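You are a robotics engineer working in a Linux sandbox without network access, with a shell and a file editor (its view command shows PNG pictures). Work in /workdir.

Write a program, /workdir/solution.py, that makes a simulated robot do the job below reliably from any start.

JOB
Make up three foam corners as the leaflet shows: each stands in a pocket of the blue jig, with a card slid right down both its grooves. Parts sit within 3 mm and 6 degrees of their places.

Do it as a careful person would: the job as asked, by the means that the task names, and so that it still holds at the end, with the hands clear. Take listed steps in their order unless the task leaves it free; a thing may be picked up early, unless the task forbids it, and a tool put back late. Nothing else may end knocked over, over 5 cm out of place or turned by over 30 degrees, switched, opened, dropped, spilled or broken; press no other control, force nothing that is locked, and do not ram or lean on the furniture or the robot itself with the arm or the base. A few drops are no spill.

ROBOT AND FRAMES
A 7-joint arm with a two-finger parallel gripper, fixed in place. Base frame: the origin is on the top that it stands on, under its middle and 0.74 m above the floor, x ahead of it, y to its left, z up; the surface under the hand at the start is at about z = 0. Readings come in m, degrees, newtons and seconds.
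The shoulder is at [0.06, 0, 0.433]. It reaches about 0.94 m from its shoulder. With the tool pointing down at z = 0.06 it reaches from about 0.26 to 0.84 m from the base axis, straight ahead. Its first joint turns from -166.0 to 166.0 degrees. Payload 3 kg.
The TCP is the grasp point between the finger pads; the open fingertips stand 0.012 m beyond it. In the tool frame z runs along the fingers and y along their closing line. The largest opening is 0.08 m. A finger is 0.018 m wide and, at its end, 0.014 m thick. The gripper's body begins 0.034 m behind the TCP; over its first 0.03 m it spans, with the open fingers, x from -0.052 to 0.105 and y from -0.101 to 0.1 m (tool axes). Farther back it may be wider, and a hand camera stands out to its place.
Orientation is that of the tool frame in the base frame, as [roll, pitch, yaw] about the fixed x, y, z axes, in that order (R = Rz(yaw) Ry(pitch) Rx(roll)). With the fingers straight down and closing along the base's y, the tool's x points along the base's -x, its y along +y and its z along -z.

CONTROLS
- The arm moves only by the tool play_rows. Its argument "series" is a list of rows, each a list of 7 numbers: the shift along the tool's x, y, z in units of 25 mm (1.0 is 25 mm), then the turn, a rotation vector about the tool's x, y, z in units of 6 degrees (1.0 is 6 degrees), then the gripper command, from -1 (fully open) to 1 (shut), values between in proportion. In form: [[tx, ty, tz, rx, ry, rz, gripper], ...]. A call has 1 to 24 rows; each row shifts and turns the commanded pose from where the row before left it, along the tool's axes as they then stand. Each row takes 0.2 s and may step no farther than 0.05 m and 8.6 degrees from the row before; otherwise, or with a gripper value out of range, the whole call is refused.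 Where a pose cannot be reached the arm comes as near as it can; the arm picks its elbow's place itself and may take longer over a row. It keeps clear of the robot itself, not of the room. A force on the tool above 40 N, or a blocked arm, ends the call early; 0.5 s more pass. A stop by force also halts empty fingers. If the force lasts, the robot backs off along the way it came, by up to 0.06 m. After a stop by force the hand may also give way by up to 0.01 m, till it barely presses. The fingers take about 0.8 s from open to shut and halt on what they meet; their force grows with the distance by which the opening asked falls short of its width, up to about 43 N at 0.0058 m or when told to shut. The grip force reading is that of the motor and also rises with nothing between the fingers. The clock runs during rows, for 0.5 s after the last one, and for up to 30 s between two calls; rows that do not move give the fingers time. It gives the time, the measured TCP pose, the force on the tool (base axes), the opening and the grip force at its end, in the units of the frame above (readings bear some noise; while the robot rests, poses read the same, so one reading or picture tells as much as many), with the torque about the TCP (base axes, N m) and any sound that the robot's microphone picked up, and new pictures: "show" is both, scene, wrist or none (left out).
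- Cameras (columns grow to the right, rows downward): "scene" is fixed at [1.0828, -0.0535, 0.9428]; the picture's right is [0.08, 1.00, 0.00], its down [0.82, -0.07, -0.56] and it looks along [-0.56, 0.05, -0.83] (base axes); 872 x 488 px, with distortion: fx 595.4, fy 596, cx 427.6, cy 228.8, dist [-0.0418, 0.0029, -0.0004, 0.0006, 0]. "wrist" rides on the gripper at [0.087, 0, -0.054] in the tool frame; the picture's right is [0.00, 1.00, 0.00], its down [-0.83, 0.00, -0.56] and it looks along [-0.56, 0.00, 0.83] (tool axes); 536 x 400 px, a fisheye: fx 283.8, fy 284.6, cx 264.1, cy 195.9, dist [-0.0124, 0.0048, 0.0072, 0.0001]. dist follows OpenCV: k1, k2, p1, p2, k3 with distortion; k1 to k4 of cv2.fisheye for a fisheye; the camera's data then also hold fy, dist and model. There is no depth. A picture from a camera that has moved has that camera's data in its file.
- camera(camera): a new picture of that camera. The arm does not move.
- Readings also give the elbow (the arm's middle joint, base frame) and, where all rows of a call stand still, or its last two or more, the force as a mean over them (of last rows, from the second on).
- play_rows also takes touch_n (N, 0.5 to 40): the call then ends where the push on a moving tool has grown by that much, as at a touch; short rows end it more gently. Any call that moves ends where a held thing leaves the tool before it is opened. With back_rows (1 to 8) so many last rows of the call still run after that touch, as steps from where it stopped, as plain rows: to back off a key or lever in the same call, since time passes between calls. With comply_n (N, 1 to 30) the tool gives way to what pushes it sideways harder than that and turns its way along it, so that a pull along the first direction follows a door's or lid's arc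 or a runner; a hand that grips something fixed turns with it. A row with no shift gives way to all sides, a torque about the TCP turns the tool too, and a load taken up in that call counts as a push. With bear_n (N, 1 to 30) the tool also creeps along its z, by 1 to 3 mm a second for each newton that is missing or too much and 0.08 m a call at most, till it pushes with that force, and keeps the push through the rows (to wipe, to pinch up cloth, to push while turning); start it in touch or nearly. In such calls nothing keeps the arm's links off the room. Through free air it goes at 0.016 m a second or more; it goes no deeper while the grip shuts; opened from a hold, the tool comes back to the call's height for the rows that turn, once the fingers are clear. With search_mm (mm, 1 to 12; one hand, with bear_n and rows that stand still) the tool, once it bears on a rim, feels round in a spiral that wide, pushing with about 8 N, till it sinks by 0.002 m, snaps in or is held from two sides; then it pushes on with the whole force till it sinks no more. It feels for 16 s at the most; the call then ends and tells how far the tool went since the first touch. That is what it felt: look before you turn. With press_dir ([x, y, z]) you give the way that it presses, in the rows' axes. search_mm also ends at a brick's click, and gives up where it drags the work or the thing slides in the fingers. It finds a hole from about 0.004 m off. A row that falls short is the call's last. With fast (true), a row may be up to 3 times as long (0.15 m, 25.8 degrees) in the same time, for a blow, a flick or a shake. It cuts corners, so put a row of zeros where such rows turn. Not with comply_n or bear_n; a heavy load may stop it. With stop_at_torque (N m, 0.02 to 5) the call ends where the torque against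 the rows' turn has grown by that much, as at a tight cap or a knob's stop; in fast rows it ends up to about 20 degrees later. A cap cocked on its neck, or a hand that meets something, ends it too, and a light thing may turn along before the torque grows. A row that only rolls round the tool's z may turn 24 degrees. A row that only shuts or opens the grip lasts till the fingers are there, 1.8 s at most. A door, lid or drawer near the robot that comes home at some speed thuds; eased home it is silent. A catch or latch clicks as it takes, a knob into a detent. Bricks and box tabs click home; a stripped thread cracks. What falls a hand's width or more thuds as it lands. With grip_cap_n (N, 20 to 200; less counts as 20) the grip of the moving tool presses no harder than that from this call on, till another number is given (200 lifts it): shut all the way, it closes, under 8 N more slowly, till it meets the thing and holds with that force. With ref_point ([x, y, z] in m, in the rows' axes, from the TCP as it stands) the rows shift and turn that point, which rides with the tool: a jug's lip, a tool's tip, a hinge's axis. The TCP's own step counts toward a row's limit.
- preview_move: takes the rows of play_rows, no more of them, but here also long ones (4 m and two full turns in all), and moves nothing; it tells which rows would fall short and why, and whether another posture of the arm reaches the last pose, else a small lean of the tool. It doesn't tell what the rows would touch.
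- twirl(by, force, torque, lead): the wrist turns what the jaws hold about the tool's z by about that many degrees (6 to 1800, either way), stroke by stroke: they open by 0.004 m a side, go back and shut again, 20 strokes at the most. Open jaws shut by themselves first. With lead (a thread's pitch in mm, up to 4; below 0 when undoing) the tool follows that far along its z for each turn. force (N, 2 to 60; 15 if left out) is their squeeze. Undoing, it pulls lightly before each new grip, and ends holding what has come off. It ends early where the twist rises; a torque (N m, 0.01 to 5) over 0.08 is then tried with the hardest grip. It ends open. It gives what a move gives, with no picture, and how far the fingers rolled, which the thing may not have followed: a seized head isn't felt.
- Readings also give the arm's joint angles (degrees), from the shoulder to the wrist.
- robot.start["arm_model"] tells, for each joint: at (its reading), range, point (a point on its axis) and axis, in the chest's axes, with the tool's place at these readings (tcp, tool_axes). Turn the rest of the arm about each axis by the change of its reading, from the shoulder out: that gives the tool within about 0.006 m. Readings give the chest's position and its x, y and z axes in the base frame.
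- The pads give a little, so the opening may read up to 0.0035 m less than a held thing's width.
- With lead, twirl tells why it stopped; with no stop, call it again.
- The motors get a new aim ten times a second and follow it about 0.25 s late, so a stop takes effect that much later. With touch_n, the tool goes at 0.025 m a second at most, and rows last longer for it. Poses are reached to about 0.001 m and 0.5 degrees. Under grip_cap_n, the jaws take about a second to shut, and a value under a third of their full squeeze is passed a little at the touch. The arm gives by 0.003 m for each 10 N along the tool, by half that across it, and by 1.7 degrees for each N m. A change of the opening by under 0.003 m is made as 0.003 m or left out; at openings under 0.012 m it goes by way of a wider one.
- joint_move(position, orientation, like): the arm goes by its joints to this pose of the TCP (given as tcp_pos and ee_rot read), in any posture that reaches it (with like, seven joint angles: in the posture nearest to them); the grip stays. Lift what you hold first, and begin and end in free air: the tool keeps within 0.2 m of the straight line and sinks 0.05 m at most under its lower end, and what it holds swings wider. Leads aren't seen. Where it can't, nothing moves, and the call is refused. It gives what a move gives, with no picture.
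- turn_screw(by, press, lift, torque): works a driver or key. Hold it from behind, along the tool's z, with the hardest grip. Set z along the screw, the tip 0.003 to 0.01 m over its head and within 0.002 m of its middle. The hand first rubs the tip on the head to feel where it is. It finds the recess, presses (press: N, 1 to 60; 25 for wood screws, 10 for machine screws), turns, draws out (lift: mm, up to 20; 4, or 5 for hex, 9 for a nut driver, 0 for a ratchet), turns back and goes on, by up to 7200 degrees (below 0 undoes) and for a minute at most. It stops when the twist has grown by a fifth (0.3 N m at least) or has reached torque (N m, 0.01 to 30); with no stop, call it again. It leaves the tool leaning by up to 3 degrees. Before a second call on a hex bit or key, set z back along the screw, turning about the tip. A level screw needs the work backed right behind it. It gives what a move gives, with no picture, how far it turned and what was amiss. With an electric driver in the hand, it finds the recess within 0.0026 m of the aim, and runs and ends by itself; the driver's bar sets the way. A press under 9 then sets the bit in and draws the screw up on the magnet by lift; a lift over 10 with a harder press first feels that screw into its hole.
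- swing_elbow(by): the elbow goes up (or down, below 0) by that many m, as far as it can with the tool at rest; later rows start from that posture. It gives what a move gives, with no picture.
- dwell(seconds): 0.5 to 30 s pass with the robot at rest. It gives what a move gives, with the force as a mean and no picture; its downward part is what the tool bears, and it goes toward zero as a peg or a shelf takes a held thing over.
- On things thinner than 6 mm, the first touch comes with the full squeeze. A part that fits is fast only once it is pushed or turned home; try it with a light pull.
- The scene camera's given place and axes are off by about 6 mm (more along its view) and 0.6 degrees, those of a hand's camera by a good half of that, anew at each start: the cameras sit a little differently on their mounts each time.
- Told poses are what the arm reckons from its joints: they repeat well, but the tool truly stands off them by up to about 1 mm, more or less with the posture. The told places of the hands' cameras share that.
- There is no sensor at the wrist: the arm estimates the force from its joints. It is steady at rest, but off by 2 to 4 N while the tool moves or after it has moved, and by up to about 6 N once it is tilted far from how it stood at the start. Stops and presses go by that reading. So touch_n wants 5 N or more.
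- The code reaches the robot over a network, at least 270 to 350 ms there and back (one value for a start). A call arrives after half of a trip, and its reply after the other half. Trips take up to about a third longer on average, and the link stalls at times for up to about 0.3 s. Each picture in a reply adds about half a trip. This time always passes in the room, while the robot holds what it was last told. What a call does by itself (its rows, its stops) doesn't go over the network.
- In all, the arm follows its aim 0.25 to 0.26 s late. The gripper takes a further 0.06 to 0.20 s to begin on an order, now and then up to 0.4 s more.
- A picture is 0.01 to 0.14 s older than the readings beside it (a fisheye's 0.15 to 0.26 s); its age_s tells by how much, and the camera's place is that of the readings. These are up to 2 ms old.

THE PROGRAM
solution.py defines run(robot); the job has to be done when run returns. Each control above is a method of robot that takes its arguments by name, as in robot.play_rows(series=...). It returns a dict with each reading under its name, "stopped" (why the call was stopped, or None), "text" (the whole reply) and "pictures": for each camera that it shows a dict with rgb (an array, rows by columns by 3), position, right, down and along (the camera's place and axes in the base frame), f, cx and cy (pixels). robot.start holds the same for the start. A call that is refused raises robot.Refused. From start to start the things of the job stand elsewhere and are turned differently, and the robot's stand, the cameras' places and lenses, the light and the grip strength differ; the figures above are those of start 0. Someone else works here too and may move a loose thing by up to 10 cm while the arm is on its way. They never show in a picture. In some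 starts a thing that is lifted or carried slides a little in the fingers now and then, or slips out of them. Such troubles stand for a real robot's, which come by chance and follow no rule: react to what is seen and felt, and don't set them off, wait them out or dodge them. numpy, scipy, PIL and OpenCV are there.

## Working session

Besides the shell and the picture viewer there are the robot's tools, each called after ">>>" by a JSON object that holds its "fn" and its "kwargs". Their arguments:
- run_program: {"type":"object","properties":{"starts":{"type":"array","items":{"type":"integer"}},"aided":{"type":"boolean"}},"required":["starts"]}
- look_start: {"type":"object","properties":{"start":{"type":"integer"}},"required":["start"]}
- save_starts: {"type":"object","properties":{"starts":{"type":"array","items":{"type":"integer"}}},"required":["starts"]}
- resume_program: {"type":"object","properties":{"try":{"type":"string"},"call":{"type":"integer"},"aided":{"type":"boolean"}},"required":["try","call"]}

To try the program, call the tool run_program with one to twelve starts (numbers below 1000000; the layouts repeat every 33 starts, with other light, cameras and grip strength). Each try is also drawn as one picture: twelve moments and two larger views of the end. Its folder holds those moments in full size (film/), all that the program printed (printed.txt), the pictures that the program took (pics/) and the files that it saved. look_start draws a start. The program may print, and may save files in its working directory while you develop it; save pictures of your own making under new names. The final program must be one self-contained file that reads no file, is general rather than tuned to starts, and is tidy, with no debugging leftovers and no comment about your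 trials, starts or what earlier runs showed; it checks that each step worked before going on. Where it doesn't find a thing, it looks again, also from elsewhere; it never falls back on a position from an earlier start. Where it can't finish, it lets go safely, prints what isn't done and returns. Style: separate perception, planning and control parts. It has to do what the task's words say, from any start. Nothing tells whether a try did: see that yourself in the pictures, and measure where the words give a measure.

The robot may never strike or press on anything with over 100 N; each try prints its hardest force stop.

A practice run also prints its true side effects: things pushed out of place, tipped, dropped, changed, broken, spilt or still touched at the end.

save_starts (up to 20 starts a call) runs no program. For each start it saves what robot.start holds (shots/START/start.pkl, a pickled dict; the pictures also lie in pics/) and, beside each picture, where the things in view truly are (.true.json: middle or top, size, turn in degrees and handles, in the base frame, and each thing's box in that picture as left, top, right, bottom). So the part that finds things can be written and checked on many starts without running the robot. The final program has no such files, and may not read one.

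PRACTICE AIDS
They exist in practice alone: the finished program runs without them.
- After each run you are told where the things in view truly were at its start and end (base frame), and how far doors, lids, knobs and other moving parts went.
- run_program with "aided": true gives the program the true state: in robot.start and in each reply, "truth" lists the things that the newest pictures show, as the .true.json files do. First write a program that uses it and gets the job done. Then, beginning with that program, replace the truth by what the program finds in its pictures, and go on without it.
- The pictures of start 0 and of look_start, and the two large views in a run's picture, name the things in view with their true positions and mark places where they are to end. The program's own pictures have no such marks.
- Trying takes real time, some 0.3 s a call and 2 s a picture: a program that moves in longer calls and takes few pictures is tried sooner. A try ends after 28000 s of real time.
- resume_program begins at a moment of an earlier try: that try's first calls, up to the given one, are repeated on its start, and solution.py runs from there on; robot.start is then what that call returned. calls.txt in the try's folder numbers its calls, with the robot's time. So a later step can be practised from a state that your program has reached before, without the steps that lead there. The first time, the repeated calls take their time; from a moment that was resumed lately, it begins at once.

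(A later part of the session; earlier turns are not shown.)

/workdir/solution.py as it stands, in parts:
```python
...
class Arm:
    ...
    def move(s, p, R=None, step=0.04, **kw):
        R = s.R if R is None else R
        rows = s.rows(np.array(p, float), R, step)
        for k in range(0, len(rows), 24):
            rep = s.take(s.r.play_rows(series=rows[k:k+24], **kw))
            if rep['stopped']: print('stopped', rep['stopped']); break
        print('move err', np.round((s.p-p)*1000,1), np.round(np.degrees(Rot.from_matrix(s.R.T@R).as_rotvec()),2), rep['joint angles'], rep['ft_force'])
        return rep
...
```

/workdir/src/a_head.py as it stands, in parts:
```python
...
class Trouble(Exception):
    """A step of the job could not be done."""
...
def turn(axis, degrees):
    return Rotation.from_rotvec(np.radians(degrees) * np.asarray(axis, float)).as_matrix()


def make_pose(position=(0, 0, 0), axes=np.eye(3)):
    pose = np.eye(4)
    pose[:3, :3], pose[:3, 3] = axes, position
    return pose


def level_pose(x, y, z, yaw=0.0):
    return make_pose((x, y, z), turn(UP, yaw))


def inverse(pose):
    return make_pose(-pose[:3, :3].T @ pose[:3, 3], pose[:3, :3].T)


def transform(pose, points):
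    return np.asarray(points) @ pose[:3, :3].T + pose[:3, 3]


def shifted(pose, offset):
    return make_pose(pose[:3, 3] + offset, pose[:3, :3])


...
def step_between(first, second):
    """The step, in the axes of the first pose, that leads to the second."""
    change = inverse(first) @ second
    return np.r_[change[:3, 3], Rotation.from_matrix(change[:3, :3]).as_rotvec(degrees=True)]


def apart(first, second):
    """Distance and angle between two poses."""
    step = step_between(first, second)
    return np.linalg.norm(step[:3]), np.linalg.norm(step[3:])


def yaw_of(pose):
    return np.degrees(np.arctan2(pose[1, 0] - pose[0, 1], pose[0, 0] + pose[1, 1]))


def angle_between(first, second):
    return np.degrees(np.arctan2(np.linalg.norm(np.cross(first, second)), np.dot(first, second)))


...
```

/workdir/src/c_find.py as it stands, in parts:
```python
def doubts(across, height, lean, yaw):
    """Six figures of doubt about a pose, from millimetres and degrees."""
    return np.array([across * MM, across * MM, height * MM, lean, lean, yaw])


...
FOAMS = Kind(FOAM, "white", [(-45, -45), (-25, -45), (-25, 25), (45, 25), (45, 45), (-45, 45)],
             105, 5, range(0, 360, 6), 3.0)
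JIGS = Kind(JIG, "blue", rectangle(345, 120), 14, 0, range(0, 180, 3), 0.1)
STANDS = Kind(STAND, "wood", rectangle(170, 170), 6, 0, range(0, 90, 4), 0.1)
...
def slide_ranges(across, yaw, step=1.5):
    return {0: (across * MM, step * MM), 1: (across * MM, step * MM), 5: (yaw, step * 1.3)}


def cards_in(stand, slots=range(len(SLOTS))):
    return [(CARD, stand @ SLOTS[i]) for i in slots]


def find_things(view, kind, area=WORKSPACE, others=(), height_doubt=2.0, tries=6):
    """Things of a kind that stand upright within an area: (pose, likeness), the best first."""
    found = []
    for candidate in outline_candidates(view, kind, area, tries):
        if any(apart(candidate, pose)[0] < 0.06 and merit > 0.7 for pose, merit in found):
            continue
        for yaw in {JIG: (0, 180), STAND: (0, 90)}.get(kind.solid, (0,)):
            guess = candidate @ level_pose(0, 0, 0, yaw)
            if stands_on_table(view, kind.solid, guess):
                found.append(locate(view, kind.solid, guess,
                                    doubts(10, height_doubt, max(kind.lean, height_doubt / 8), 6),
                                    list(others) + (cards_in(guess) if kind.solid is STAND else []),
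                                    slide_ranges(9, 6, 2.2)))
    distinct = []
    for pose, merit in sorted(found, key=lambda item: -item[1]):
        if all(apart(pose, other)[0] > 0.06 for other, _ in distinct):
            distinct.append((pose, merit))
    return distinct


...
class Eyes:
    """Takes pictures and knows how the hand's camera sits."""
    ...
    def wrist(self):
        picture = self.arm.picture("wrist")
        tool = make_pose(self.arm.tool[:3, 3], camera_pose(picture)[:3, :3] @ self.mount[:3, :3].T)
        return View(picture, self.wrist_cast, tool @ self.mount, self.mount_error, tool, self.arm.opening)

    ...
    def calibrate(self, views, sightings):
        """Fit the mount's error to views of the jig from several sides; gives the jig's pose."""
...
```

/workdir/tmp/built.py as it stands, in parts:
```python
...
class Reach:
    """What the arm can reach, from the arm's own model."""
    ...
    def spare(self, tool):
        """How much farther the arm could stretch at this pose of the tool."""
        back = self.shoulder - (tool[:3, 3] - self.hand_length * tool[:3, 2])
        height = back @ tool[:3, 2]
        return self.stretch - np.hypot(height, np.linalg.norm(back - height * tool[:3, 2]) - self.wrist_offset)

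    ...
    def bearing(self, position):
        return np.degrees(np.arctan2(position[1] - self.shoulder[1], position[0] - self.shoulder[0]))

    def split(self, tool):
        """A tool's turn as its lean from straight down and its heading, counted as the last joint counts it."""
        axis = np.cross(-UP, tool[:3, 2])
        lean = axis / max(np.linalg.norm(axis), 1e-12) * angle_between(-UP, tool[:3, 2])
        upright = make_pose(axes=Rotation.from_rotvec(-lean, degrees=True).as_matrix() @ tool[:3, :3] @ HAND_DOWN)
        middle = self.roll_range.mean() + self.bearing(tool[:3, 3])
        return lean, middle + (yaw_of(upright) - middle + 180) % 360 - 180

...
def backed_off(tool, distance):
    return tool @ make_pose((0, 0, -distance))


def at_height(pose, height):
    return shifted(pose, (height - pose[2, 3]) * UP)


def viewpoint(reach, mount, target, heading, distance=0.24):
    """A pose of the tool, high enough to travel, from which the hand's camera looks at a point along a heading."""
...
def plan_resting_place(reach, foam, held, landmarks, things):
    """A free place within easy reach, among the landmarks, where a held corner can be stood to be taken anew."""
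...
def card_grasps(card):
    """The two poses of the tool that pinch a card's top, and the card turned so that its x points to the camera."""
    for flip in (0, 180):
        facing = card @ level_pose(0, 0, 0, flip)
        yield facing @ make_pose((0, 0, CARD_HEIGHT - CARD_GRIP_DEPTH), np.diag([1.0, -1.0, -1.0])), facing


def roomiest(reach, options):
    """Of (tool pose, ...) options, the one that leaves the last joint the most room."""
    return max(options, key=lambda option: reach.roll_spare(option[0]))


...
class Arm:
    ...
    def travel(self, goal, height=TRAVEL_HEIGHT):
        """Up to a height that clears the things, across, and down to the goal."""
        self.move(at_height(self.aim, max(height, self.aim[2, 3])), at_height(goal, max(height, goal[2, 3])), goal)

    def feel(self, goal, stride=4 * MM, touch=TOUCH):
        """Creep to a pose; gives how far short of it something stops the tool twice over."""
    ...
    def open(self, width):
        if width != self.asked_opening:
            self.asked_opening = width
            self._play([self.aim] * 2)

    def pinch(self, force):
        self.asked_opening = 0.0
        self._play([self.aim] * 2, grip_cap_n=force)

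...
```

```bash
cd /workdir && cat > src/f_job.py <<'E'


# ======================================================================================
# The job
# ======================================================================================

SURE = 0.55


def around(pose, radius):
    return pose[:2, 3] + np.array([[-radius], [radius]])


class Job:
    """The steps of the job, and what is known of where the things are."""

    def __init__(self, robot):
        self.reach = Reach(robot.start)
        self.arm = Arm(robot, self.reach)
        self.eyes = Eyes(self.arm, robot.start)
        self.jig = self.stand = None
        self.loose, self.seated, self.faced = [], {}, set()
        self.stocked = set(range(len(SLOTS)))

    def things(self, but=None):
        """The known things as (shape, pose), without the one at the given pose."""
        things = [(JIG, self.jig), (STAND, self.stand)] + [(FOAM, pose) for pose in self.loose + list(self.seated.values())]
        things += [(CARD, self.seated[pocket] @ GROOVES[groove]) for pocket, groove in self.faced]
        things += [] if self.stand is None else cards_in(self.stand, self.stocked)
        return [(solid, pose) for solid, pose in things if pose is not None and pose is not but]

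    # ---- Finding the things

    def look_at(self, pose, heading=None, distance=0.24):
        heading = self.reach.bearing(pose[:3, 3]) if heading is None else heading
        self.arm.travel(viewpoint(self.reach, self.eyes.mount, pose[:3, 3], heading, distance))
        return self.eyes.wrist()

    def survey(self):
        rough = find_things(self.eyes.scene(), JIGS, height_doubt=8)[0][0]
        self.arm.move(at_height(self.arm.aim, 0.35))
        views, sightings = [], []
        for swing, height in ((-60, 0.26), (20, 0.19), (100, 0.26), (170, 0.19)):
            heading = self.reach.bearing(rough[:3, 3]) + swing
            self.arm.travel(make_pose([*rough[:2, 3], height], turn(UP, heading) @ HAND_DOWN))
            view = self.eyes.wrist()
            found = find_things(view, JIGS, around(rough, 0.25), height_doubt=8, tries=3)
            if found and found[0][1] > SURE:
                views.append(view)
                sightings.append(found[0][0])
        self.jig = self.eyes.calibrate(views, sightings)
        scene = self.eyes.scene()
        self.loose = [pose for pose, merit in find_things(scene, FOAMS, others=self.things(), height_doubt=8, tries=20)[:3]]
        self.rough_stand = find_things(scene, STANDS, others=self.things(), height_doubt=8)[0][0]

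    def note_corners(self, view, near):
        found = [pose for pose, merit in find_things(view, FOAMS, around(near, 0.25), tries=10) if merit > SURE]
        found = [pose for pose in found if all(apart(pose, other)[0] > 0.06 for other in self.seated.values())]
        self.loose = found + [pose for pose in self.loose if all(apart(pose, other)[0] > 0.06 for other in found)]
        return found

    # ---- Corners

    def pick_corner(self, seat):
        """Take the nearest loose corner; gives its pose in the hand and whether that suits the seat."""
        self.arm.open(FOAM_OPENING)
        rough = min(self.loose, key=self.reach.radius)
        found = self.note_corners(self.look_at(shifted(rough, 0.05 * UP)), rough)
        foam = min(found, key=self.reach.radius)
        grasp, direct = plan_grasp(self.reach, foam, seat, self.things(but=foam))
        self.loose = [pose for pose in self.loose if pose is not foam]
        self.arm.travel(backed_off(foam @ grasp.tool, 0.05))
        foam, merit = locate(self.eyes.wrist(), FOAM, foam, doubts(4, 2, 2, 3), self.things(), slide_ranges(6, 4))
        if merit < SURE:
            raise Trouble("the corner is gone")
        self.arm.move(backed_off(foam @ grasp.tool, 0.035))
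        if self.arm.feel(foam @ grasp.tool) > 3 * MM:
            raise Trouble("the fingers met something")
        self.arm.pinch(FOAM_SQUEEZE)
        self.arm.move(shifted(self.arm.aim, 0.02 * UP), stride=10 * MM)
        self.arm.move(shifted(self.arm.aim, 0.11 * UP), stride=25 * MM)
        return foam, self.check_held_corner(self.eyes.wrist(), grasp.held), direct

    def check_held_corner(self, view, held):
        if abs(self.arm.opening - WALL) > 4 * MM:
            raise Trouble("no corner in the fingers")
        ranges = {0: (9 * MM, 1.5 * MM), 2: (12 * MM, 1.5 * MM), 4: (12, 1.5)}
        foam, merit = locate(view, FOAM, view.tool @ held, doubts(4, 4, 3, 2), (), ranges, inverse(held))
        return inverse(view.tool) @ foam

    def set_down(self, place, held):
        if self.arm.feel(shifted(place, -1 * MM * UP) @ inverse(held)) > 3 * MM:
            raise Trouble("the corner doesn't go down")
        self.arm.open(FOAM_OPENING)
        self.arm.move(backed_off(self.arm.aim, 0.05), stride=20 * MM)

    def seat_corner(self, pocket):
        foam, held, direct = self.pick_corner(self.jig @ POCKETS[pocket])
        if not direct:
            place = plan_resting_place(self.reach, foam, held, [foam, self.jig, self.first], self.things())
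            self.arm.travel(shifted(place, 0.02 * UP) @ inverse(held), 0.235)
            self.arm.feel(shifted(place, -7 * MM * UP) @ inverse(held), 2 * MM)
            self.arm.open(FOAM_OPENING)
            self.arm.move(backed_off(self.arm.aim, 0.05), stride=20 * MM)
            self.loose.append(place)
            foam, held, direct = self.pick_corner(self.jig @ POCKETS[pocket])
        if pocket == 0:
            self.first = foam
        for height in (0.12, 0.025):
            self.arm.travel(shifted(self.jig @ POCKETS[pocket], height * UP) @ inverse(held), 0.235 if height > 0.1 else 0)
            view = self.eyes.wrist()
            held = self.check_held_corner(view, held)
            self.jig, merit = locate(view, JIG, self.jig, doubts(3, 1, 0.2, 1), self.things(but=self.jig) + [(FOAM, view.tool @ held)], slide_ranges(5, 2))
        seat = self.jig @ POCKETS[pocket]
        self.arm.move(shifted(seat, 0.022 * UP) @ inverse(held))
        self.set_down(seat, held)
        self.seated[pocket], merit = locate(self.eyes.wrist(), FOAM, seat, doubts(3, 2, 2, 3), self.things(), slide_ranges(5, 4))

    # ---- Cards

    def pick_card(self):
        self.arm.open(CARD_OPENING)
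        if self.stand is None:
            view = self.look_at(self.rough_stand, distance=0.28)
            self.stand = find_things(view, STANDS, around(self.rough_stand, 0.2), self.things())[0][0]
        options = [(tool, slot, inverse(self.stand) @ facing) for slot in self.stocked for tool, facing in card_grasps(self.stand @ SLOTS[slot])]
        tool, slot, facing = roomiest(self.reach, options)
        in_stand = inverse(self.stand) @ tool
        self.arm.travel(shifted(tool, 0.04 * UP))
        self.stand, merit = locate(self.eyes.wrist(), STAND, self.stand, doubts(3, 1, 0.2, 2), self.things(but=self.stand), slide_ranges(6, 4))
        tool = self.stand @ in_stand
        self.arm.move(shifted(tool, 0.028 * UP))
        if self.arm.feel(tool) > 3 * MM:
            raise Trouble("the fingers met something")
        self.arm.pinch(CARD_SQUEEZE)
        self.stocked.remove(slot)
        self.arm.move(shifted(self.arm.aim, 0.025 * UP), stride=10 * MM)
        self.arm.move(at_height(self.arm.aim, 0.215), stride=25 * MM)
        self.eyes.wrist()
        return inverse(in_stand) @ facing

    def slide_card(self, pocket, groove):
        held = self.pick_card()
        foam = self.seated[pocket]
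        _, way = roomiest(self.reach, [(foam @ GROOVES[groove] @ level_pose(0, 0, 0, flip) @ inverse(held), GROOVES[groove] @ level_pose(0, 0, 0, flip)) for flip in (0, 180)])
        inward = foam[:3, :3] @ GROOVES[groove][:3, 1] * (-1, 1)[groove] * (1, -1)[groove]

        def tool_for(height, off=0.0):
            return shifted(self.seated[pocket] @ way, (height - 18 * MM) * UP + off * inward) @ inverse(held)

        for height in (0.118, 0.106):
            self.arm.travel(tool_for(height, 2 * MM), 0.215 if height > 0.11 else 0)
            view = self.eyes.wrist()
            card = fit_held_card(view, view.tool @ held)
            if card is not None:
                held = inverse(view.tool) @ card
            self.seated[pocket], merit = locate(view, FOAM, self.seated[pocket], doubts(3, 1, 0.4, 2), self.things(but=self.seated[pocket]) + [(CARD, view.tool @ held)], slide_ranges(4, 3))
        self.arm.move(tool_for(0.104, 2 * MM))
        self.arm.feel(tool_for(0.095, 2 * MM), 2 * MM)
        self.arm.move(tool_for(0.095))
        self.eyes.wrist()
        if self.arm.feel(tool_for(0.083), 1.5 * MM) > 3 * MM or self.arm.feel(tool_for(0.040), 5 * MM) > 3 * MM:
            raise Trouble("the card doesn't go in")
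        self.eyes.wrist()
        self.arm.open(10 * MM)
        self.arm.move(shifted(self.arm.aim, 0.04 * UP), stride=20 * MM)
        self.eyes.wrist()
        self.faced.add((pocket, groove))
        self.look_at(shifted(self.seated[pocket], 0.06 * UP), yaw_of(self.jig) + 135, 0.2)


def run(robot):
    job = Job(robot)
    try:
        job.survey()
        for pocket in range(len(POCKETS)):
            job.seat_corner(pocket)
            for groove in range(len(GROOVES)):
                job.slide_card(pocket, groove)
        job.arm.move(at_height(job.arm.aim, 0.3))
    except Trouble as trouble:
        print("Not done:", trouble)
E
cat > dev/debug.py <<'E'


# ---- development tracing
import pickle as _pk, time as _tm, traceback as _tb, sys as _sys
np.set_printoptions(precision=1, suppress=True, linewidth=200)
_LOG = []; _T = {'truth': None, 'n': 0, 'time': 0}
_NAMES = {id(JIG): 'corner jig', id(FOAM): 'grooved foam corner', id(STAND): 'card stand', id(CARD): 'kraft facing card'}
def _pp(p): return '(%.1f %.1f %.1f y%.1f t%.1f)' % (*(p[:3, 3] * 1e3), yaw_of(p), angle_between(p[:3, 2], UP))
def _vs(solid, pose):
    ts = [t for t in (_T['truth'] or []) if t['name'] == _NAMES.get(id(solid))]
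    if not ts: return ''
    c = transform(pose, solid.middle); t = min(ts, key=lambda t: np.linalg.norm(c - t['centre']))
    return ' err %s %.1f' % ((c - t['centre']) * 1e3, (yaw_of(pose) - t['yaw'] + 90) % 180 - 90)
class _Robot:
    def __init__(s, r): s.r = r; s.start = r.start; s.Refused = r.Refused
    def __getattr__(s, name):
        def call(**kw):
            rep = getattr(s.r, name)(**kw); _T['n'] += 1; _T['time'] = rep.get('time', _T['time'])
            if rep.get('truth'): _T['truth'] = rep['truth']
            f = _sys._getframe(1); who = []
            while f and len(who) < 4:
                if not f.f_code.co_name.startswith(('_', '<')): who.append(f.f_code.co_name)
                f = f.f_back
            if 'tcp_pos' in rep:
                extra = [l for l in rep['text'].split('\n') if not l.startswith(('time','tcp_pos','ee_rot','ft_f','torque','gripper_w','grasp_f','joint','elbow','chest','stopped'))]
                print('%d %.0fs %s n%d p%s r%s w%.1f F%s q%s %s %s' % (_T['n'], rep['time'], '<'.join(who[:3]), len(kw.get('series', [])), np.array(rep['tcp_pos']) * 1e3, rep['ee_rot'], rep['gripper_width'] * 1e3,
                      rep['ft_force'], np.round(rep['joint angles']).astype(int), 'STOP ' + rep['stopped'][:150] if rep['stopped'] else '', ' | '.join(e[:120] for e in extra if e and 'pics/' not in e and 'picture' not in e)))
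            else: print(_T['n'], name, rep['text'][:300])
            return rep
        return call
def _wrap_view(name):
    old = getattr(Eyes, name)
    def new(s):
        v = old(s); v.index = len(_LOG)
        _LOG.append(dict(cam=name, name=_sys._getframe(1).f_code.co_name, pic=s.arm.reply['pictures'][name], cast=v.cast, told=v.told, error=inverse(v.told) @ v.pose, tool=v.tool, opening=s.arm.opening, truth=_T['truth'], call=_T['n'], fits=[]))
        print('   VIEW', v.index, name); return v
    setattr(Eyes, name, new)
_wrap_view('wrist'); _wrap_view('scene')
_locate, _find, _fhc, _cal, _pg = locate, find_things, fit_held_card, Eyes.calibrate, plan_grasp
_depth = [0]
def _keep(view, solid, pose, merit, guess=None, others=()):
    if hasattr(view, 'index'): _LOG[view.index]['fits'].append(dict(name=_NAMES.get(id(solid)), pose=pose, merit=merit, guess=guess, others=[(_NAMES.get(id(s)), p) for s, p in others]))
def locate(view, solid, guess, doubt, others=(), *a, **k):
    pose, merit = _locate(view, solid, guess, doubt, others, *a, **k)
    if not _depth[0]:
        st = step_between(guess, pose); _keep(view, solid, pose, merit, guess, others)
        print('   locate', _NAMES.get(id(solid)), _pp(pose), 'merit %.2f' % merit, 'moved', st[:3] * 1e3, st[3:], _vs(solid, pose))
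    return pose, merit
def find_things(view, kind, *a, **k):
    _depth[0] += 1; t = _tm.time(); out = _find(view, kind, *a, **k); _depth[0] -= 1
    for p, m in out[:4]:
        if m > 0.2: print('   find', _NAMES.get(id(kind.solid)), _pp(p), 'merit %.2f' % m, _vs(kind.solid, p), '%.1fs' % (_tm.time() - t)); _keep(view, kind.solid, p, m)
    return out
def fit_held_card(view, card, *a, **k):
    out = _fhc(view, card, *a, **k)
    if out is None: print('   held card None', _vs(CARD, card)); _keep(view, CARD, card, 0, card)
    else: st = step_between(card, out); print('   held card moved', st[:3] * 1e3, st[3:], _vs(CARD, out)); _keep(view, CARD, out, 1, card)
    return out
def _calibrate(s, *a):
    jig = _cal(s, *a); st = step_between(np.eye(4), s.mount_error)
    print('   calibrated', st[:3] * 1e3, np.round(st[3:], 2).tolist(), _pp(jig), _vs(JIG, jig)); return jig
Eyes.calibrate = _calibrate
def plan_grasp(reach, foam, *a, **k):
    out = _pg(reach, foam, *a, **k); print('   grasp', out and (out[0].choice, out[1], 'spare %.1f' % (reach.spare(foam @ out[0].tool) * 1e3))); return out
_run = run
def run(robot):
    try: _run(_Robot(robot))
    except Exception: print('CRASH', _tb.format_exc())
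    _pk.dump(_LOG, open('log.pkl', 'wb'))
E
cat > dev/build.sh <<'E'
#!/bin/bash
cd /workdir
if [ "$1" = final ]; then cat src/*.py > solution.py; else cat src/*.py dev/debug.py > solution.py; fi
python3 -c "import ast;ast.parse(open('/workdir/solution.py').read())" && wc -l solution.py
E
chmod +x dev/build.sh
python3 - <<'E'
p='/workdir/src/f_job.py'
s=open(p).read()
s=s.replace("inward = foam[:3, :3] @ GROOVES[groove][:3, 1] * (-1, 1)[groove] * (1, -1)[groove]","inward = -foam[:3, :3] @ GROOVES[groove][:3, 1]")
open(p,'w').write(s)
p='/workdir/src/c_find.py'
s=open(p).read()
old=s[s.index("                found.append(locate(view, kind.solid, guess,"):s.index("    distinct = []")]
new='''                pose, merit = locate(view, kind.solid, guess,
                                     doubts(10, height_doubt, max(kind.lean, height_doubt / 8), 6),
                                     list(others) + (cards_in(guess) if kind.solid is STAND else []),
                                     slide_ranges(9, 6, 2.2))
                found.append((pose, merit))
'''
s=s.replace(old,new)
open(p,'w').write(s)
E
dev/build.sh
```

```text
1147 solution.py
```

>>> {"fn": "run_program", "kwargs": {"starts": [0], "aided": true}}

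```text
start 0: the program ran to its end; ended at 90 s after 41 calls; force stops 0; side effects: fc corner1 is still touched; picture: runs/007_start0/film.png
truly, at the start (base frame, m): corner jig middle [0.474, -0.057, 0.015], turned 8.0 degrees; grooved foam corner middle [0.734, -0.375, 0.056], turned 153.0 degrees; kraft facing card middle [0.361, 0.125, 0.047], turned 135.0 degrees; kraft facing card middle [0.32, 0.084, 0.047], turned 135.0 degrees; grooved foam corner middle [0.627, -0.308, 0.056], turned -119.0 degrees; kraft facing card middle [0.283, 0.047, 0.047], turned 135.0 degrees; kraft facing card middle [0.299, 0.182, 0.047], turned 135.0 degrees; grooved foam corner middle [0.741, -0.196, 0.056], turned -64.0 degrees; kraft facing card middle [0.261, 0.143, 0.047], turned 135.0 degrees; kraft facing card middle [0.222, 0.104, 0.047], turned 135.0 degrees; corner leaflet middle [0.289, -0.316, 0.133], turned 141.0 degrees; corner board middle [0.712, -0.289, 0.003], turned 149.0 degrees; card stand middle [0.291, 0.115, 0.012], turned 135.0 degrees
truly, at the end (base frame, m): corner jig middle [0.474, -0.057, 0.015], turned 8.0 degrees; grooved foam corner middle [0.736, -0.375, 0.056], turned 153.0 degrees; kraft facing card middle [0.361, 0.125, 0.047], turned 135.0 degrees; kraft facing card middle [0.32, 0.084, 0.047], turned 135.0 degrees; grooved foam corner middle [0.366, -0.075, 0.064], turned 8.0 degrees; kraft facing card middle [0.283, 0.047, 0.047], turned 135.0 degrees; kraft facing card middle [0.299, 0.182, 0.047], turned 135.0 degrees; grooved foam corner middle [0.741, -0.196, 0.056], turned -64.0 degrees; kraft facing card middle [0.261, 0.143, 0.047], turned 135.0 degrees; kraft facing card middle [0.222, 0.104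, 0.047], turned 135.0 degrees; corner board middle [0.712, -0.289, 0.003], turned 149.0 degrees
   36 -184]  mean force: [-0.8, 2.69, 2.28]
31 70s move<set_down<seat_corner n3 p[332.8 -91.5 153.3] r[-179.6, 0.9, -81.9] w45.6 F[-2.3, 0.9, 1.0] q[  77   32  -72  166   84   31 -174]  
32 71s picture<wrist<new n1 p[332.9 -91.6 153.2] r[-179.6, 0.8, -81.9] w45.6 F[-2.2, 0.8, 1.1] q[  77   32  -72  166   85   31 -174]  mean force: [-2.26, 0.75, 1.08]
   VIEW 11 wrist
   locate grooved foam corner (365.4 -75.0 14.8 y7.6 t0.3) merit 0.81 moved [ 0.1 -0.2  0.5] [-0.1 -0.2 -0.1]  err [-0.9 -0.1  0.8] -0.4
33 73s open<pick_card<slide_card n2 p[332.9 -91.6 153.1] r[-179.6, 0.8, -81.9] w21.8 F[-2.3, 0.8, 1.1] q[  77   32  -72  165   85   31 -174]  mean force: [-2.24, 0.75, 1.08]
34 78s move<travel<look_at n19 p[ 699.3 -256.9  190.1] r[-180.0, -4.4, 158.0] w21.8 F[-1.2, 2.0, 3.5] q[ 24  71 -66  84  65  73 -30]  
35 79s picture<wrist<new n1 p[ 699.4 -256.9  190. ] r[179.9, -4.2, 158.2] w21.8 F[-1.0, 2.1, 3.5] q[ 24  71 -66  85  65  73 -30]  mean force: [-1.0, 2.11, 3.45]
   VIEW 12 wrist
   find card stand (762.1 -276.1 0.5 y146.3 t0.0) merit 0.50  2.4s
   find card stand (699.1 -236.5 -0.3 y148.6 t0.0) merit 0.49  2.4s
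   find card stand (656.0 -307.1 0.1 y148.6 t0.0) merit 0.45  2.4s
36 83s move<travel<pick_card n6 p[ 766.7 -345.7  121.2] r[-179.8, 0.2, 146.2] w21.8 F[0.2, 2.0, 0.8] q[ -2  87 -61  45  66  72  -9]  
37 84s picture<wrist<new n1 p[ 766.3 -345.9  120.4] r[-179.9, 0.2, 146.2] w21.8 F[0.5, 2.0, 0.9] q[ -2  87 -61  45  66  72  -9]  mean force: [0.45, 1.99, 0.89]
   VIEW 13 wrist
   locate card stand (764.2 -274.4 0.5 y148.3 t0.0) merit 0.32 moved [-0.7 -2.6  0. ] [0. 0. 2.] 
38 86s move<pick_card<slide_card n1 p[ 770.8 -343.1  109.9] r[179.8, 0.0, 148.3] w21.8 F[-0.7, 2.3, 3.6] q[ -5  88 -60  40  66  72  -9]  
39 87s feel<pick_card<slide_card n8 p[ 771.6 -343.8  109.9] r[179.8, 0.0, 148.3] w21.8 F[-0.4, 2.0, 4.7] q[ -5  89 -60  39  65  73  -9] STOP stopped in row 3: the force on the tool changed by as much as was asked; the commanded pose now lies on the row's line, as far along as the tool got 
40 88s feel<pick_card<slide_card n1 p[ 770.3 -343.6  111.1] r[179.8, -0.1, 148.3] w21.8 F[0.8, 2.6, 1.1] q[ -5  88 -60  41  65  72  -9]  
41 90s feel<pick_card<slide_card n8 p[ 771.3 -343.2  110. ] r[179.8, -0.1, 148.3] w21.8 F[0.7, -0.3, 4.3] q[ -5  88 -59  40  65  72  -9] STOP stopped in row 3: the force on the tool changed by as much as was asked; the commanded pose now lies on the row's line, as far along as the tool got 
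Not done: the fingers met something
```

```bash
cd /workdir && cut -c1-230 runs/007_start0/printed.txt | head -75; ls runs/007_start0/pics | head
```

```text
1 1s picture<scene<new n1 p[ 463.5 -142.7  284.7] r[-180.0, 0.0, 180.0] w80.0 F[0.0, 0.1, 0.2] q[ 41 -12 -63 150 -18  37  -6]  mean force: [-0.04, 0.03, 0.21]
   VIEW 0 scene
   find corner jig (463.9 -53.5 -2.2 y8.9 t1.1) merit 0.96  err [-9.8  3.3 -2.2] 0.9 1.6s
2 4s move<survey<run n2 p[ 463.2 -142.4  350.1] r[-180.0, 0.0, 180.0] w80.0 F[0.4, 0.1, 1.8] q[ 34 -23 -54 146 -24  50  -1]  
3 7s move<travel<survey n10 p[463.8 -53.7 259.8] r[180.0, 0.1, 112.4] w80.0 F[1.2, 2.1, 1.4] q[ 32  -7 -42 155  -9  31  67]  
4 8s picture<wrist<new n1 p[463.8 -53.7 259.7] r[180.0, 0.1, 112.5] w80.0 F[1.0, 2.0, 1.3] q[ 32  -7 -42 155  -9  31  66]  mean force: [0.96, 2.07, 1.28]
   VIEW 1 wrist
   find corner jig (474.1 -45.6 4.6 y7.8 t0.7) merit 0.90  err [-0.1 11.3  4.6] -0.2 0.6s
5 12s move<travel<survey n11 p[463.9 -53.3 189.7] r[179.9, 0.0, -167.6] w80.0 F[0.7, 1.8, 2.1] q[ 29   9 -33 154  16  19 -31]  
6 13s picture<wrist<new n1 p[463.9 -53.5 189.7] r[179.9, 0.0, -167.6] w80.0 F[0.6, 1.8, 2.0] q[ 29   9 -33 154  16  19 -31]  mean force: [0.64, 1.82, 2.06]
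   VIEW 2 wrist
   find corner jig (464.1 -53.8 3.8 y7.6 t0.3) merit 0.95  err [-9.9  3.1  3.8] -0.4 0.8s
7 17s move<travel<survey n14 p[464.2 -53.2 259.5] r[-179.9, 0.0, -87.3] w80.0 F[-0.2, 0.7, 2.3] q[ 30  -7 -39 155  -8  31 -94]  
8 18s picture<wrist<new n1 p[464.2 -53.2 259.4] r[-179.9, 0.0, -87.5] w80.0 F[-0.1, 0.8, 1.9] q[ 30  -7 -39 155  -8  31 -94]  mean force: [-0.17, 0.72, 1.9]
   VIEW 3 wrist
   find corner jig (470.9 -63.7 -1.6 y7.8 t0.9) merit 0.71  err [-3.3 -6.8 -1.6] -0.2 0.6s
9 22s move<travel<survey n10 p[463.9 -53.4 189.8] r[179.9, 0.2, -17.6] w80.0 F[0.0, -0.8, 2.0] q[  27    9  -31  154   14   19 -180]  
10 23s picture<wrist<new n1 p[464.  -53.3 190. ] r[179.9, 0.1, -17.8] w80.0 F[0.1, -0.8, 2.0] q[  27    9  -31  154   14   19 -180]  mean force: [0.05, -0.82, 2.02]
   VIEW 4 wrist
   find corner jig (480.8 -62.3 4.9 y7.8 t0.3) merit 0.93  err [ 6.9 -5.2  4.9] -0.2 0.8s
   find corner jig (372.0 -77.3 2.4 y8.0 t1.0) merit 0.37  err [-102.2  -20.2    2.4] -0.0 0.8s
   calibrated [-1.3  4.3  8.9] [-0.13, -0.52, -0.34] (473.3 -55.9 0.0 y7.8 t0.0)  err [-0.7  1.1  0. ] -0.2
11 25s picture<scene<new n1 p[464.  -53.3 190. ] r[179.9, 0.1, -17.8] w80.0 F[0.0, -0.8, 2.0] q[  27    9  -31  154   14   19 -180]  mean force: [0.06, -0.8, 2.04]
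   VIEW 5 scene
   find grooved foam corner (735.4 -191.3 6.5 y-64.1 t0.9) merit 0.99  err [-4.8  4.6  0.5] -0.1 2.1s
   find grooved foam corner (620.7 -306.2 4.6 y-118.2 t1.1) merit 0.93  err [-5.4  1.9 -1.4] 0.8 2.1s
   find grooved foam corner (729.8 -371.4 4.5 y153.6 t0.7) merit 0.87  err [-3.5  3.7 -1.5] 0.6 2.1s
   find grooved foam corner (253.1 -523.9 4.0 y129.4 t7.2) merit 0.63  err [-368.6 -219.4   -2.4] 68.4 2.1s
   find card stand (755.6 -277.6 4.6 y149.6 t0.3) merit 0.84  err [ 464.7 -392.6    4.6] 14.6 1.6s
   find card stand (275.5 118.8 -3.6 y135.5 t0.4) merit 0.77  err [-15.6   3.9  -3.6] 0.5 1.6s
   find card stand (685.7 -270.7 1.3 y119.3 t0.1) merit 0.47  err [ 394.7 -385.7    1.3] -15.7 1.6s
12 30s open<pick_corner<seat_corner n2 p[464.  -53.3 189.9] r[179.9, 0.1, -17.8] w46.0 F[0.0, -0.8, 2.0] q[  27    9  -31  154   14   19 -180]  mean force: [0.06, -0.83, 2.02]
13 36s move<travel<look_at n24 p[ 564.1 -244.5  199.5] r[178.1, -2.6, -173.2] w46.0 F[-1.0, 2.6, 1.9] q[ 26  39 -53 120  44  47 -62]  
14 38s move<travel<look_at n5 p[ 586.5 -288.6  202.7] r[179.9, -4.0, 151.3] w46.0 F[-0.3, 1.7, 4.4] q[ 23  48 -57 110  50  56 -30]  
15 38s picture<wrist<new n1 p[ 586.7 -288.1  202.8] r[179.8, -4.0, 151.6] w46.0 F[-0.2, 1.8, 4.4] q[ 23  48 -57 110  50  56 -31]  mean force: [-0.27, 1.8, 4.38]
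   VIEW 6 wrist
   find grooved foam corner (740.8 -197.1 7.0 y-64.9 t0.2) merit 0.90  err [-0.1 -1.2  1. ] -0.9 0.6s
   find grooved foam corner (626.8 -308.6 6.2 y-119.5 t0.1) merit 0.86  err [-0.1 -0.6  0.2] -0.5 0.6s
   find grooved foam corner (830.3 -206.8 5.2 y109.1 t2.7) merit 0.72  err [87.1 -9.9 -0.8] -6.9 0.6s
   find grooved foam corner (733.5 -376.8 6.0 y152.5 t0.4) merit 0.71  err [-0.6 -1.4  0. ] -0.5 0.6s
   grasp ((1, 1, np.float64(0.056), 0, 0), np.True_, 'spare 155.8')
16 41s move<travel<pick_corner n5 p[ 635.  -272.9  145.2] r[-179.9, -0.2, 150.5] w46.0 F[-3.7, 1.7, 1.7] q[ 19  56 -50 102  56  50 -28]  
17 42s picture<wrist<new n1 p[ 635.  -272.5  145.3] r[-179.9, -0.2, 150.6] w46.0 F[-3.6, 1.7, 1.7] q[ 20  56 -50 102  56  50 -28]  mean force: [-3.6, 1.7, 1.66]
   VIEW 7 wrist
   locate grooved foam corner (626.7 -307.9 6.7 y-119.5 t0.2) merit 0.80 moved [-0.5 -0.4  0.5] [-0.2 -0.  -0. ]  err [-0.1  0.   0.7] -0.5
18 43s move<pick_corner<seat_corner n1 p[ 634.8 -272.3  130.1] r[-179.9, -0.2, 150.5] w46.0 F[-1.9, 1.0, 2.3] q[ 18  58 -48 102  57  49 -28]  
19 46s feel<pick_corner<seat_corner n9 p[ 635.2 -272.2   94.8] r[-179.9, -0.2, 150.6] w46.0 F[-1.1, 2.3, 4.5] q[ 16  61 -45 100  58  47 -29]  
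20 48s pinch<pick_corner<seat_corner n2 p[ 635.3 -272.    94.8] r[-179.9, -0.2, 150.6] w19.5 F[-1.1, 2.3, 4.5] q[ 16  61 -45 100  58  47 -29]  mean force: [-1.11, 2.3, 4.48]
21 50s move<pick_corner<seat_corner n3 p[ 634.9 -272.3  115.5] r[-179.9, -0.2, 150.6] w19.5 F[0.3, 1.2, 2.7] q[ 18  59 -48 101  58  48 -29]  
22 52s move<pick_corner<seat_corner n5 p[ 634.2 -272.4  225.3] r[-179.9, -0.2, 150.5] w19.5 F[-1.2, 2.2, 2.3] q[ 24  49 -57 105  50  56 -25]  
23 53s picture<wrist<new n1 p[ 634.3 -272.3  224.9] r[-179.9, -0.2, 150.6] w19.5 F[-1.1, 2.5, 2.4] q[ 24  49 -57 105  50  56 -25]  mean force: [-1.13, 2.46, 2.45]
   VIEW 8 wrist
   locate grooved foam corner (627.1 -307.4 134.9 y-119.6 t0.7) merit 0.76 moved [-1.1  0.3 -1. ] [-0.6  0.2 -0.1]  err [ 1.6  0.3 -1.1] -0.6
24 58s move<travel<seat_corner n22 p[333.6 -89.7 224.6] r[-179.7, 0.5, -82.5] w19.5 F[-0.2, 0.2, 2.0] q[ 122   24 -127  174   45   29 -145]  
25 59s picture<wrist<new n1 p[333.6 -89.7 224.3] r[-179.7, 0.5, -82.5] w19.5 F[-0.2, 0.3, 1.9] q[ 122   24 -127  174   45   28 -145]  mean force: [-0.22, 0.23, 1.89]
   VIEW 9 wrist
   locate grooved foam corner (366.2 -73.3 135.1 y7.5 t0.3) merit 0.68 moved [ 0.  -0.3  0.5] [ 0.  -0.1  0.1]  err [-1.   1.6 -0.9] 0.5
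   locate corner jig (473.9 -57.3 0.0 y7.8 t0.0) merit 0.90 moved [ 0.4 -1.5  0. ] [-0.  -0.   0.1]  err [-0.1 -0.3  0. ] -0.2
26 62s move<travel<seat_corner n3 p[334.3 -91.3 128.4] r[179.8, 0.5, -82.5] w19.5 F[0.7, 1.9, 2.9] q[  70   38  -63  162   93   34 -178]  
27 63s picture<wrist<new n1 p[334.  -91.1 128.7] r[179.8, 0.5, -82.4] w19.5 F[1.1, 1.9, 2.5] q[  70   38  -63  162   92   34 -178]  mean force: [1.03, 1.91, 2.5]
   VIEW 10 wrist
   locate grooved foam corner (366.0 -75.1 38.9 y7.5 t0.2) merit 0.74 moved [ 0.1 -0.3 -0.3] [-0.2 -0.  -0.1]  err [-0.9  1.1 -1.1] -0.5
   locate corner jig (473.7 -57.0 0.5 y7.7 t0.1) merit 0.91 moved [-0.1  0.3  0.5] [ 0.1 -0.1 -0.1]  err [-0.3 -0.   0.5] -0.3
28 65s move<seat_corner<run n1 p[333.  -91.5 125.6] r[179.9, 1.0, -81.9] w19.5 F[1.3, 2.0, 2.4] q[  69   38  -63  162   93   34 -179]  
29 67s feel<set_down<seat_corner n6 p[332.8 -91.4 103. ] r[179.9, 1.0, -81.9] w19.5 F[-1.8, 4.0, 8.3] q[  65   43  -56  160  100   36 -183] STOP stopped in row 6: the force on the tool changed by as much as was asked; the commande
30 68s open<set_down<seat_corner n2 p[332.7 -91.4 103. ] r[-179.6, 0.8, -81.9] w45.6 F[-0.9, 3.0, 2.2] q[  65   43  -56  160  101   36 -184]  mean force: [-0.8, 2.69, 2.28]
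31 70s move<set_down<seat_corner n3 p[332.8 -91.5 153.3] r[-179.6, 0.9, -81.9] w45.6 F[-2.3, 0.9, 1.0] q[  77   32  -72  166   84   31 -174]  
32 71s picture<wrist<new n1 p[332.9 -91.6 153.2] r[-179.6, 0.8, -81.9] w45.6 F[-2.2, 0.8, 1.1] q[  77   32  -72  166   85   31 -174]  mean force: [-2.26, 0.75, 1.08]
   VIEW 11 wrist
   locate grooved foam corner (365.4 -75.0 14.8 y7.6 t0.3) merit 0.81 moved [ 0.1 -0.2  0.5] [-0.1 -0.2 -0.1]  err [-0.9 -0.1  0.8] -0.4
33 73s open<pick_card<slide_card n2 p[332.9 -91.6 153.1] r[-179.6, 0.8, -81.9] w21.8 F[-2.3, 0.8, 1.1] q[  77   32  -72  165   85   31 -174]  mean force: [-2.24, 0.75, 1.08]
34 78s move<travel<look_at n19 p[ 699.3 -256.9  190.1] r[-180.0, -4.4, 158.0] w21.8 F[-1.2, 2.0, 3.5] q[ 24  71 -66  84  65  73 -30]  
35 79s picture<wrist<new n1 p[ 699.4 -256.9  190. ] r[179.9, -4.2, 158.2] w21.8 F[-1.0, 2.1, 3.5] q[ 24  71 -66  85  65  73 -30]  mean force: [-1.0, 2.11, 3.45]
   VIEW 12 wrist
   find card stand (762.1 -276.1 0.5 y146.3 t0.0) merit 0.50  2.4s
000_scene.json
000_scene.png
000_wrist.json
000_wrist.png
001_scene.json
001_scene.png
005_wrist.json
005_wrist.png
007_wrist.json
007_wrist.png
```

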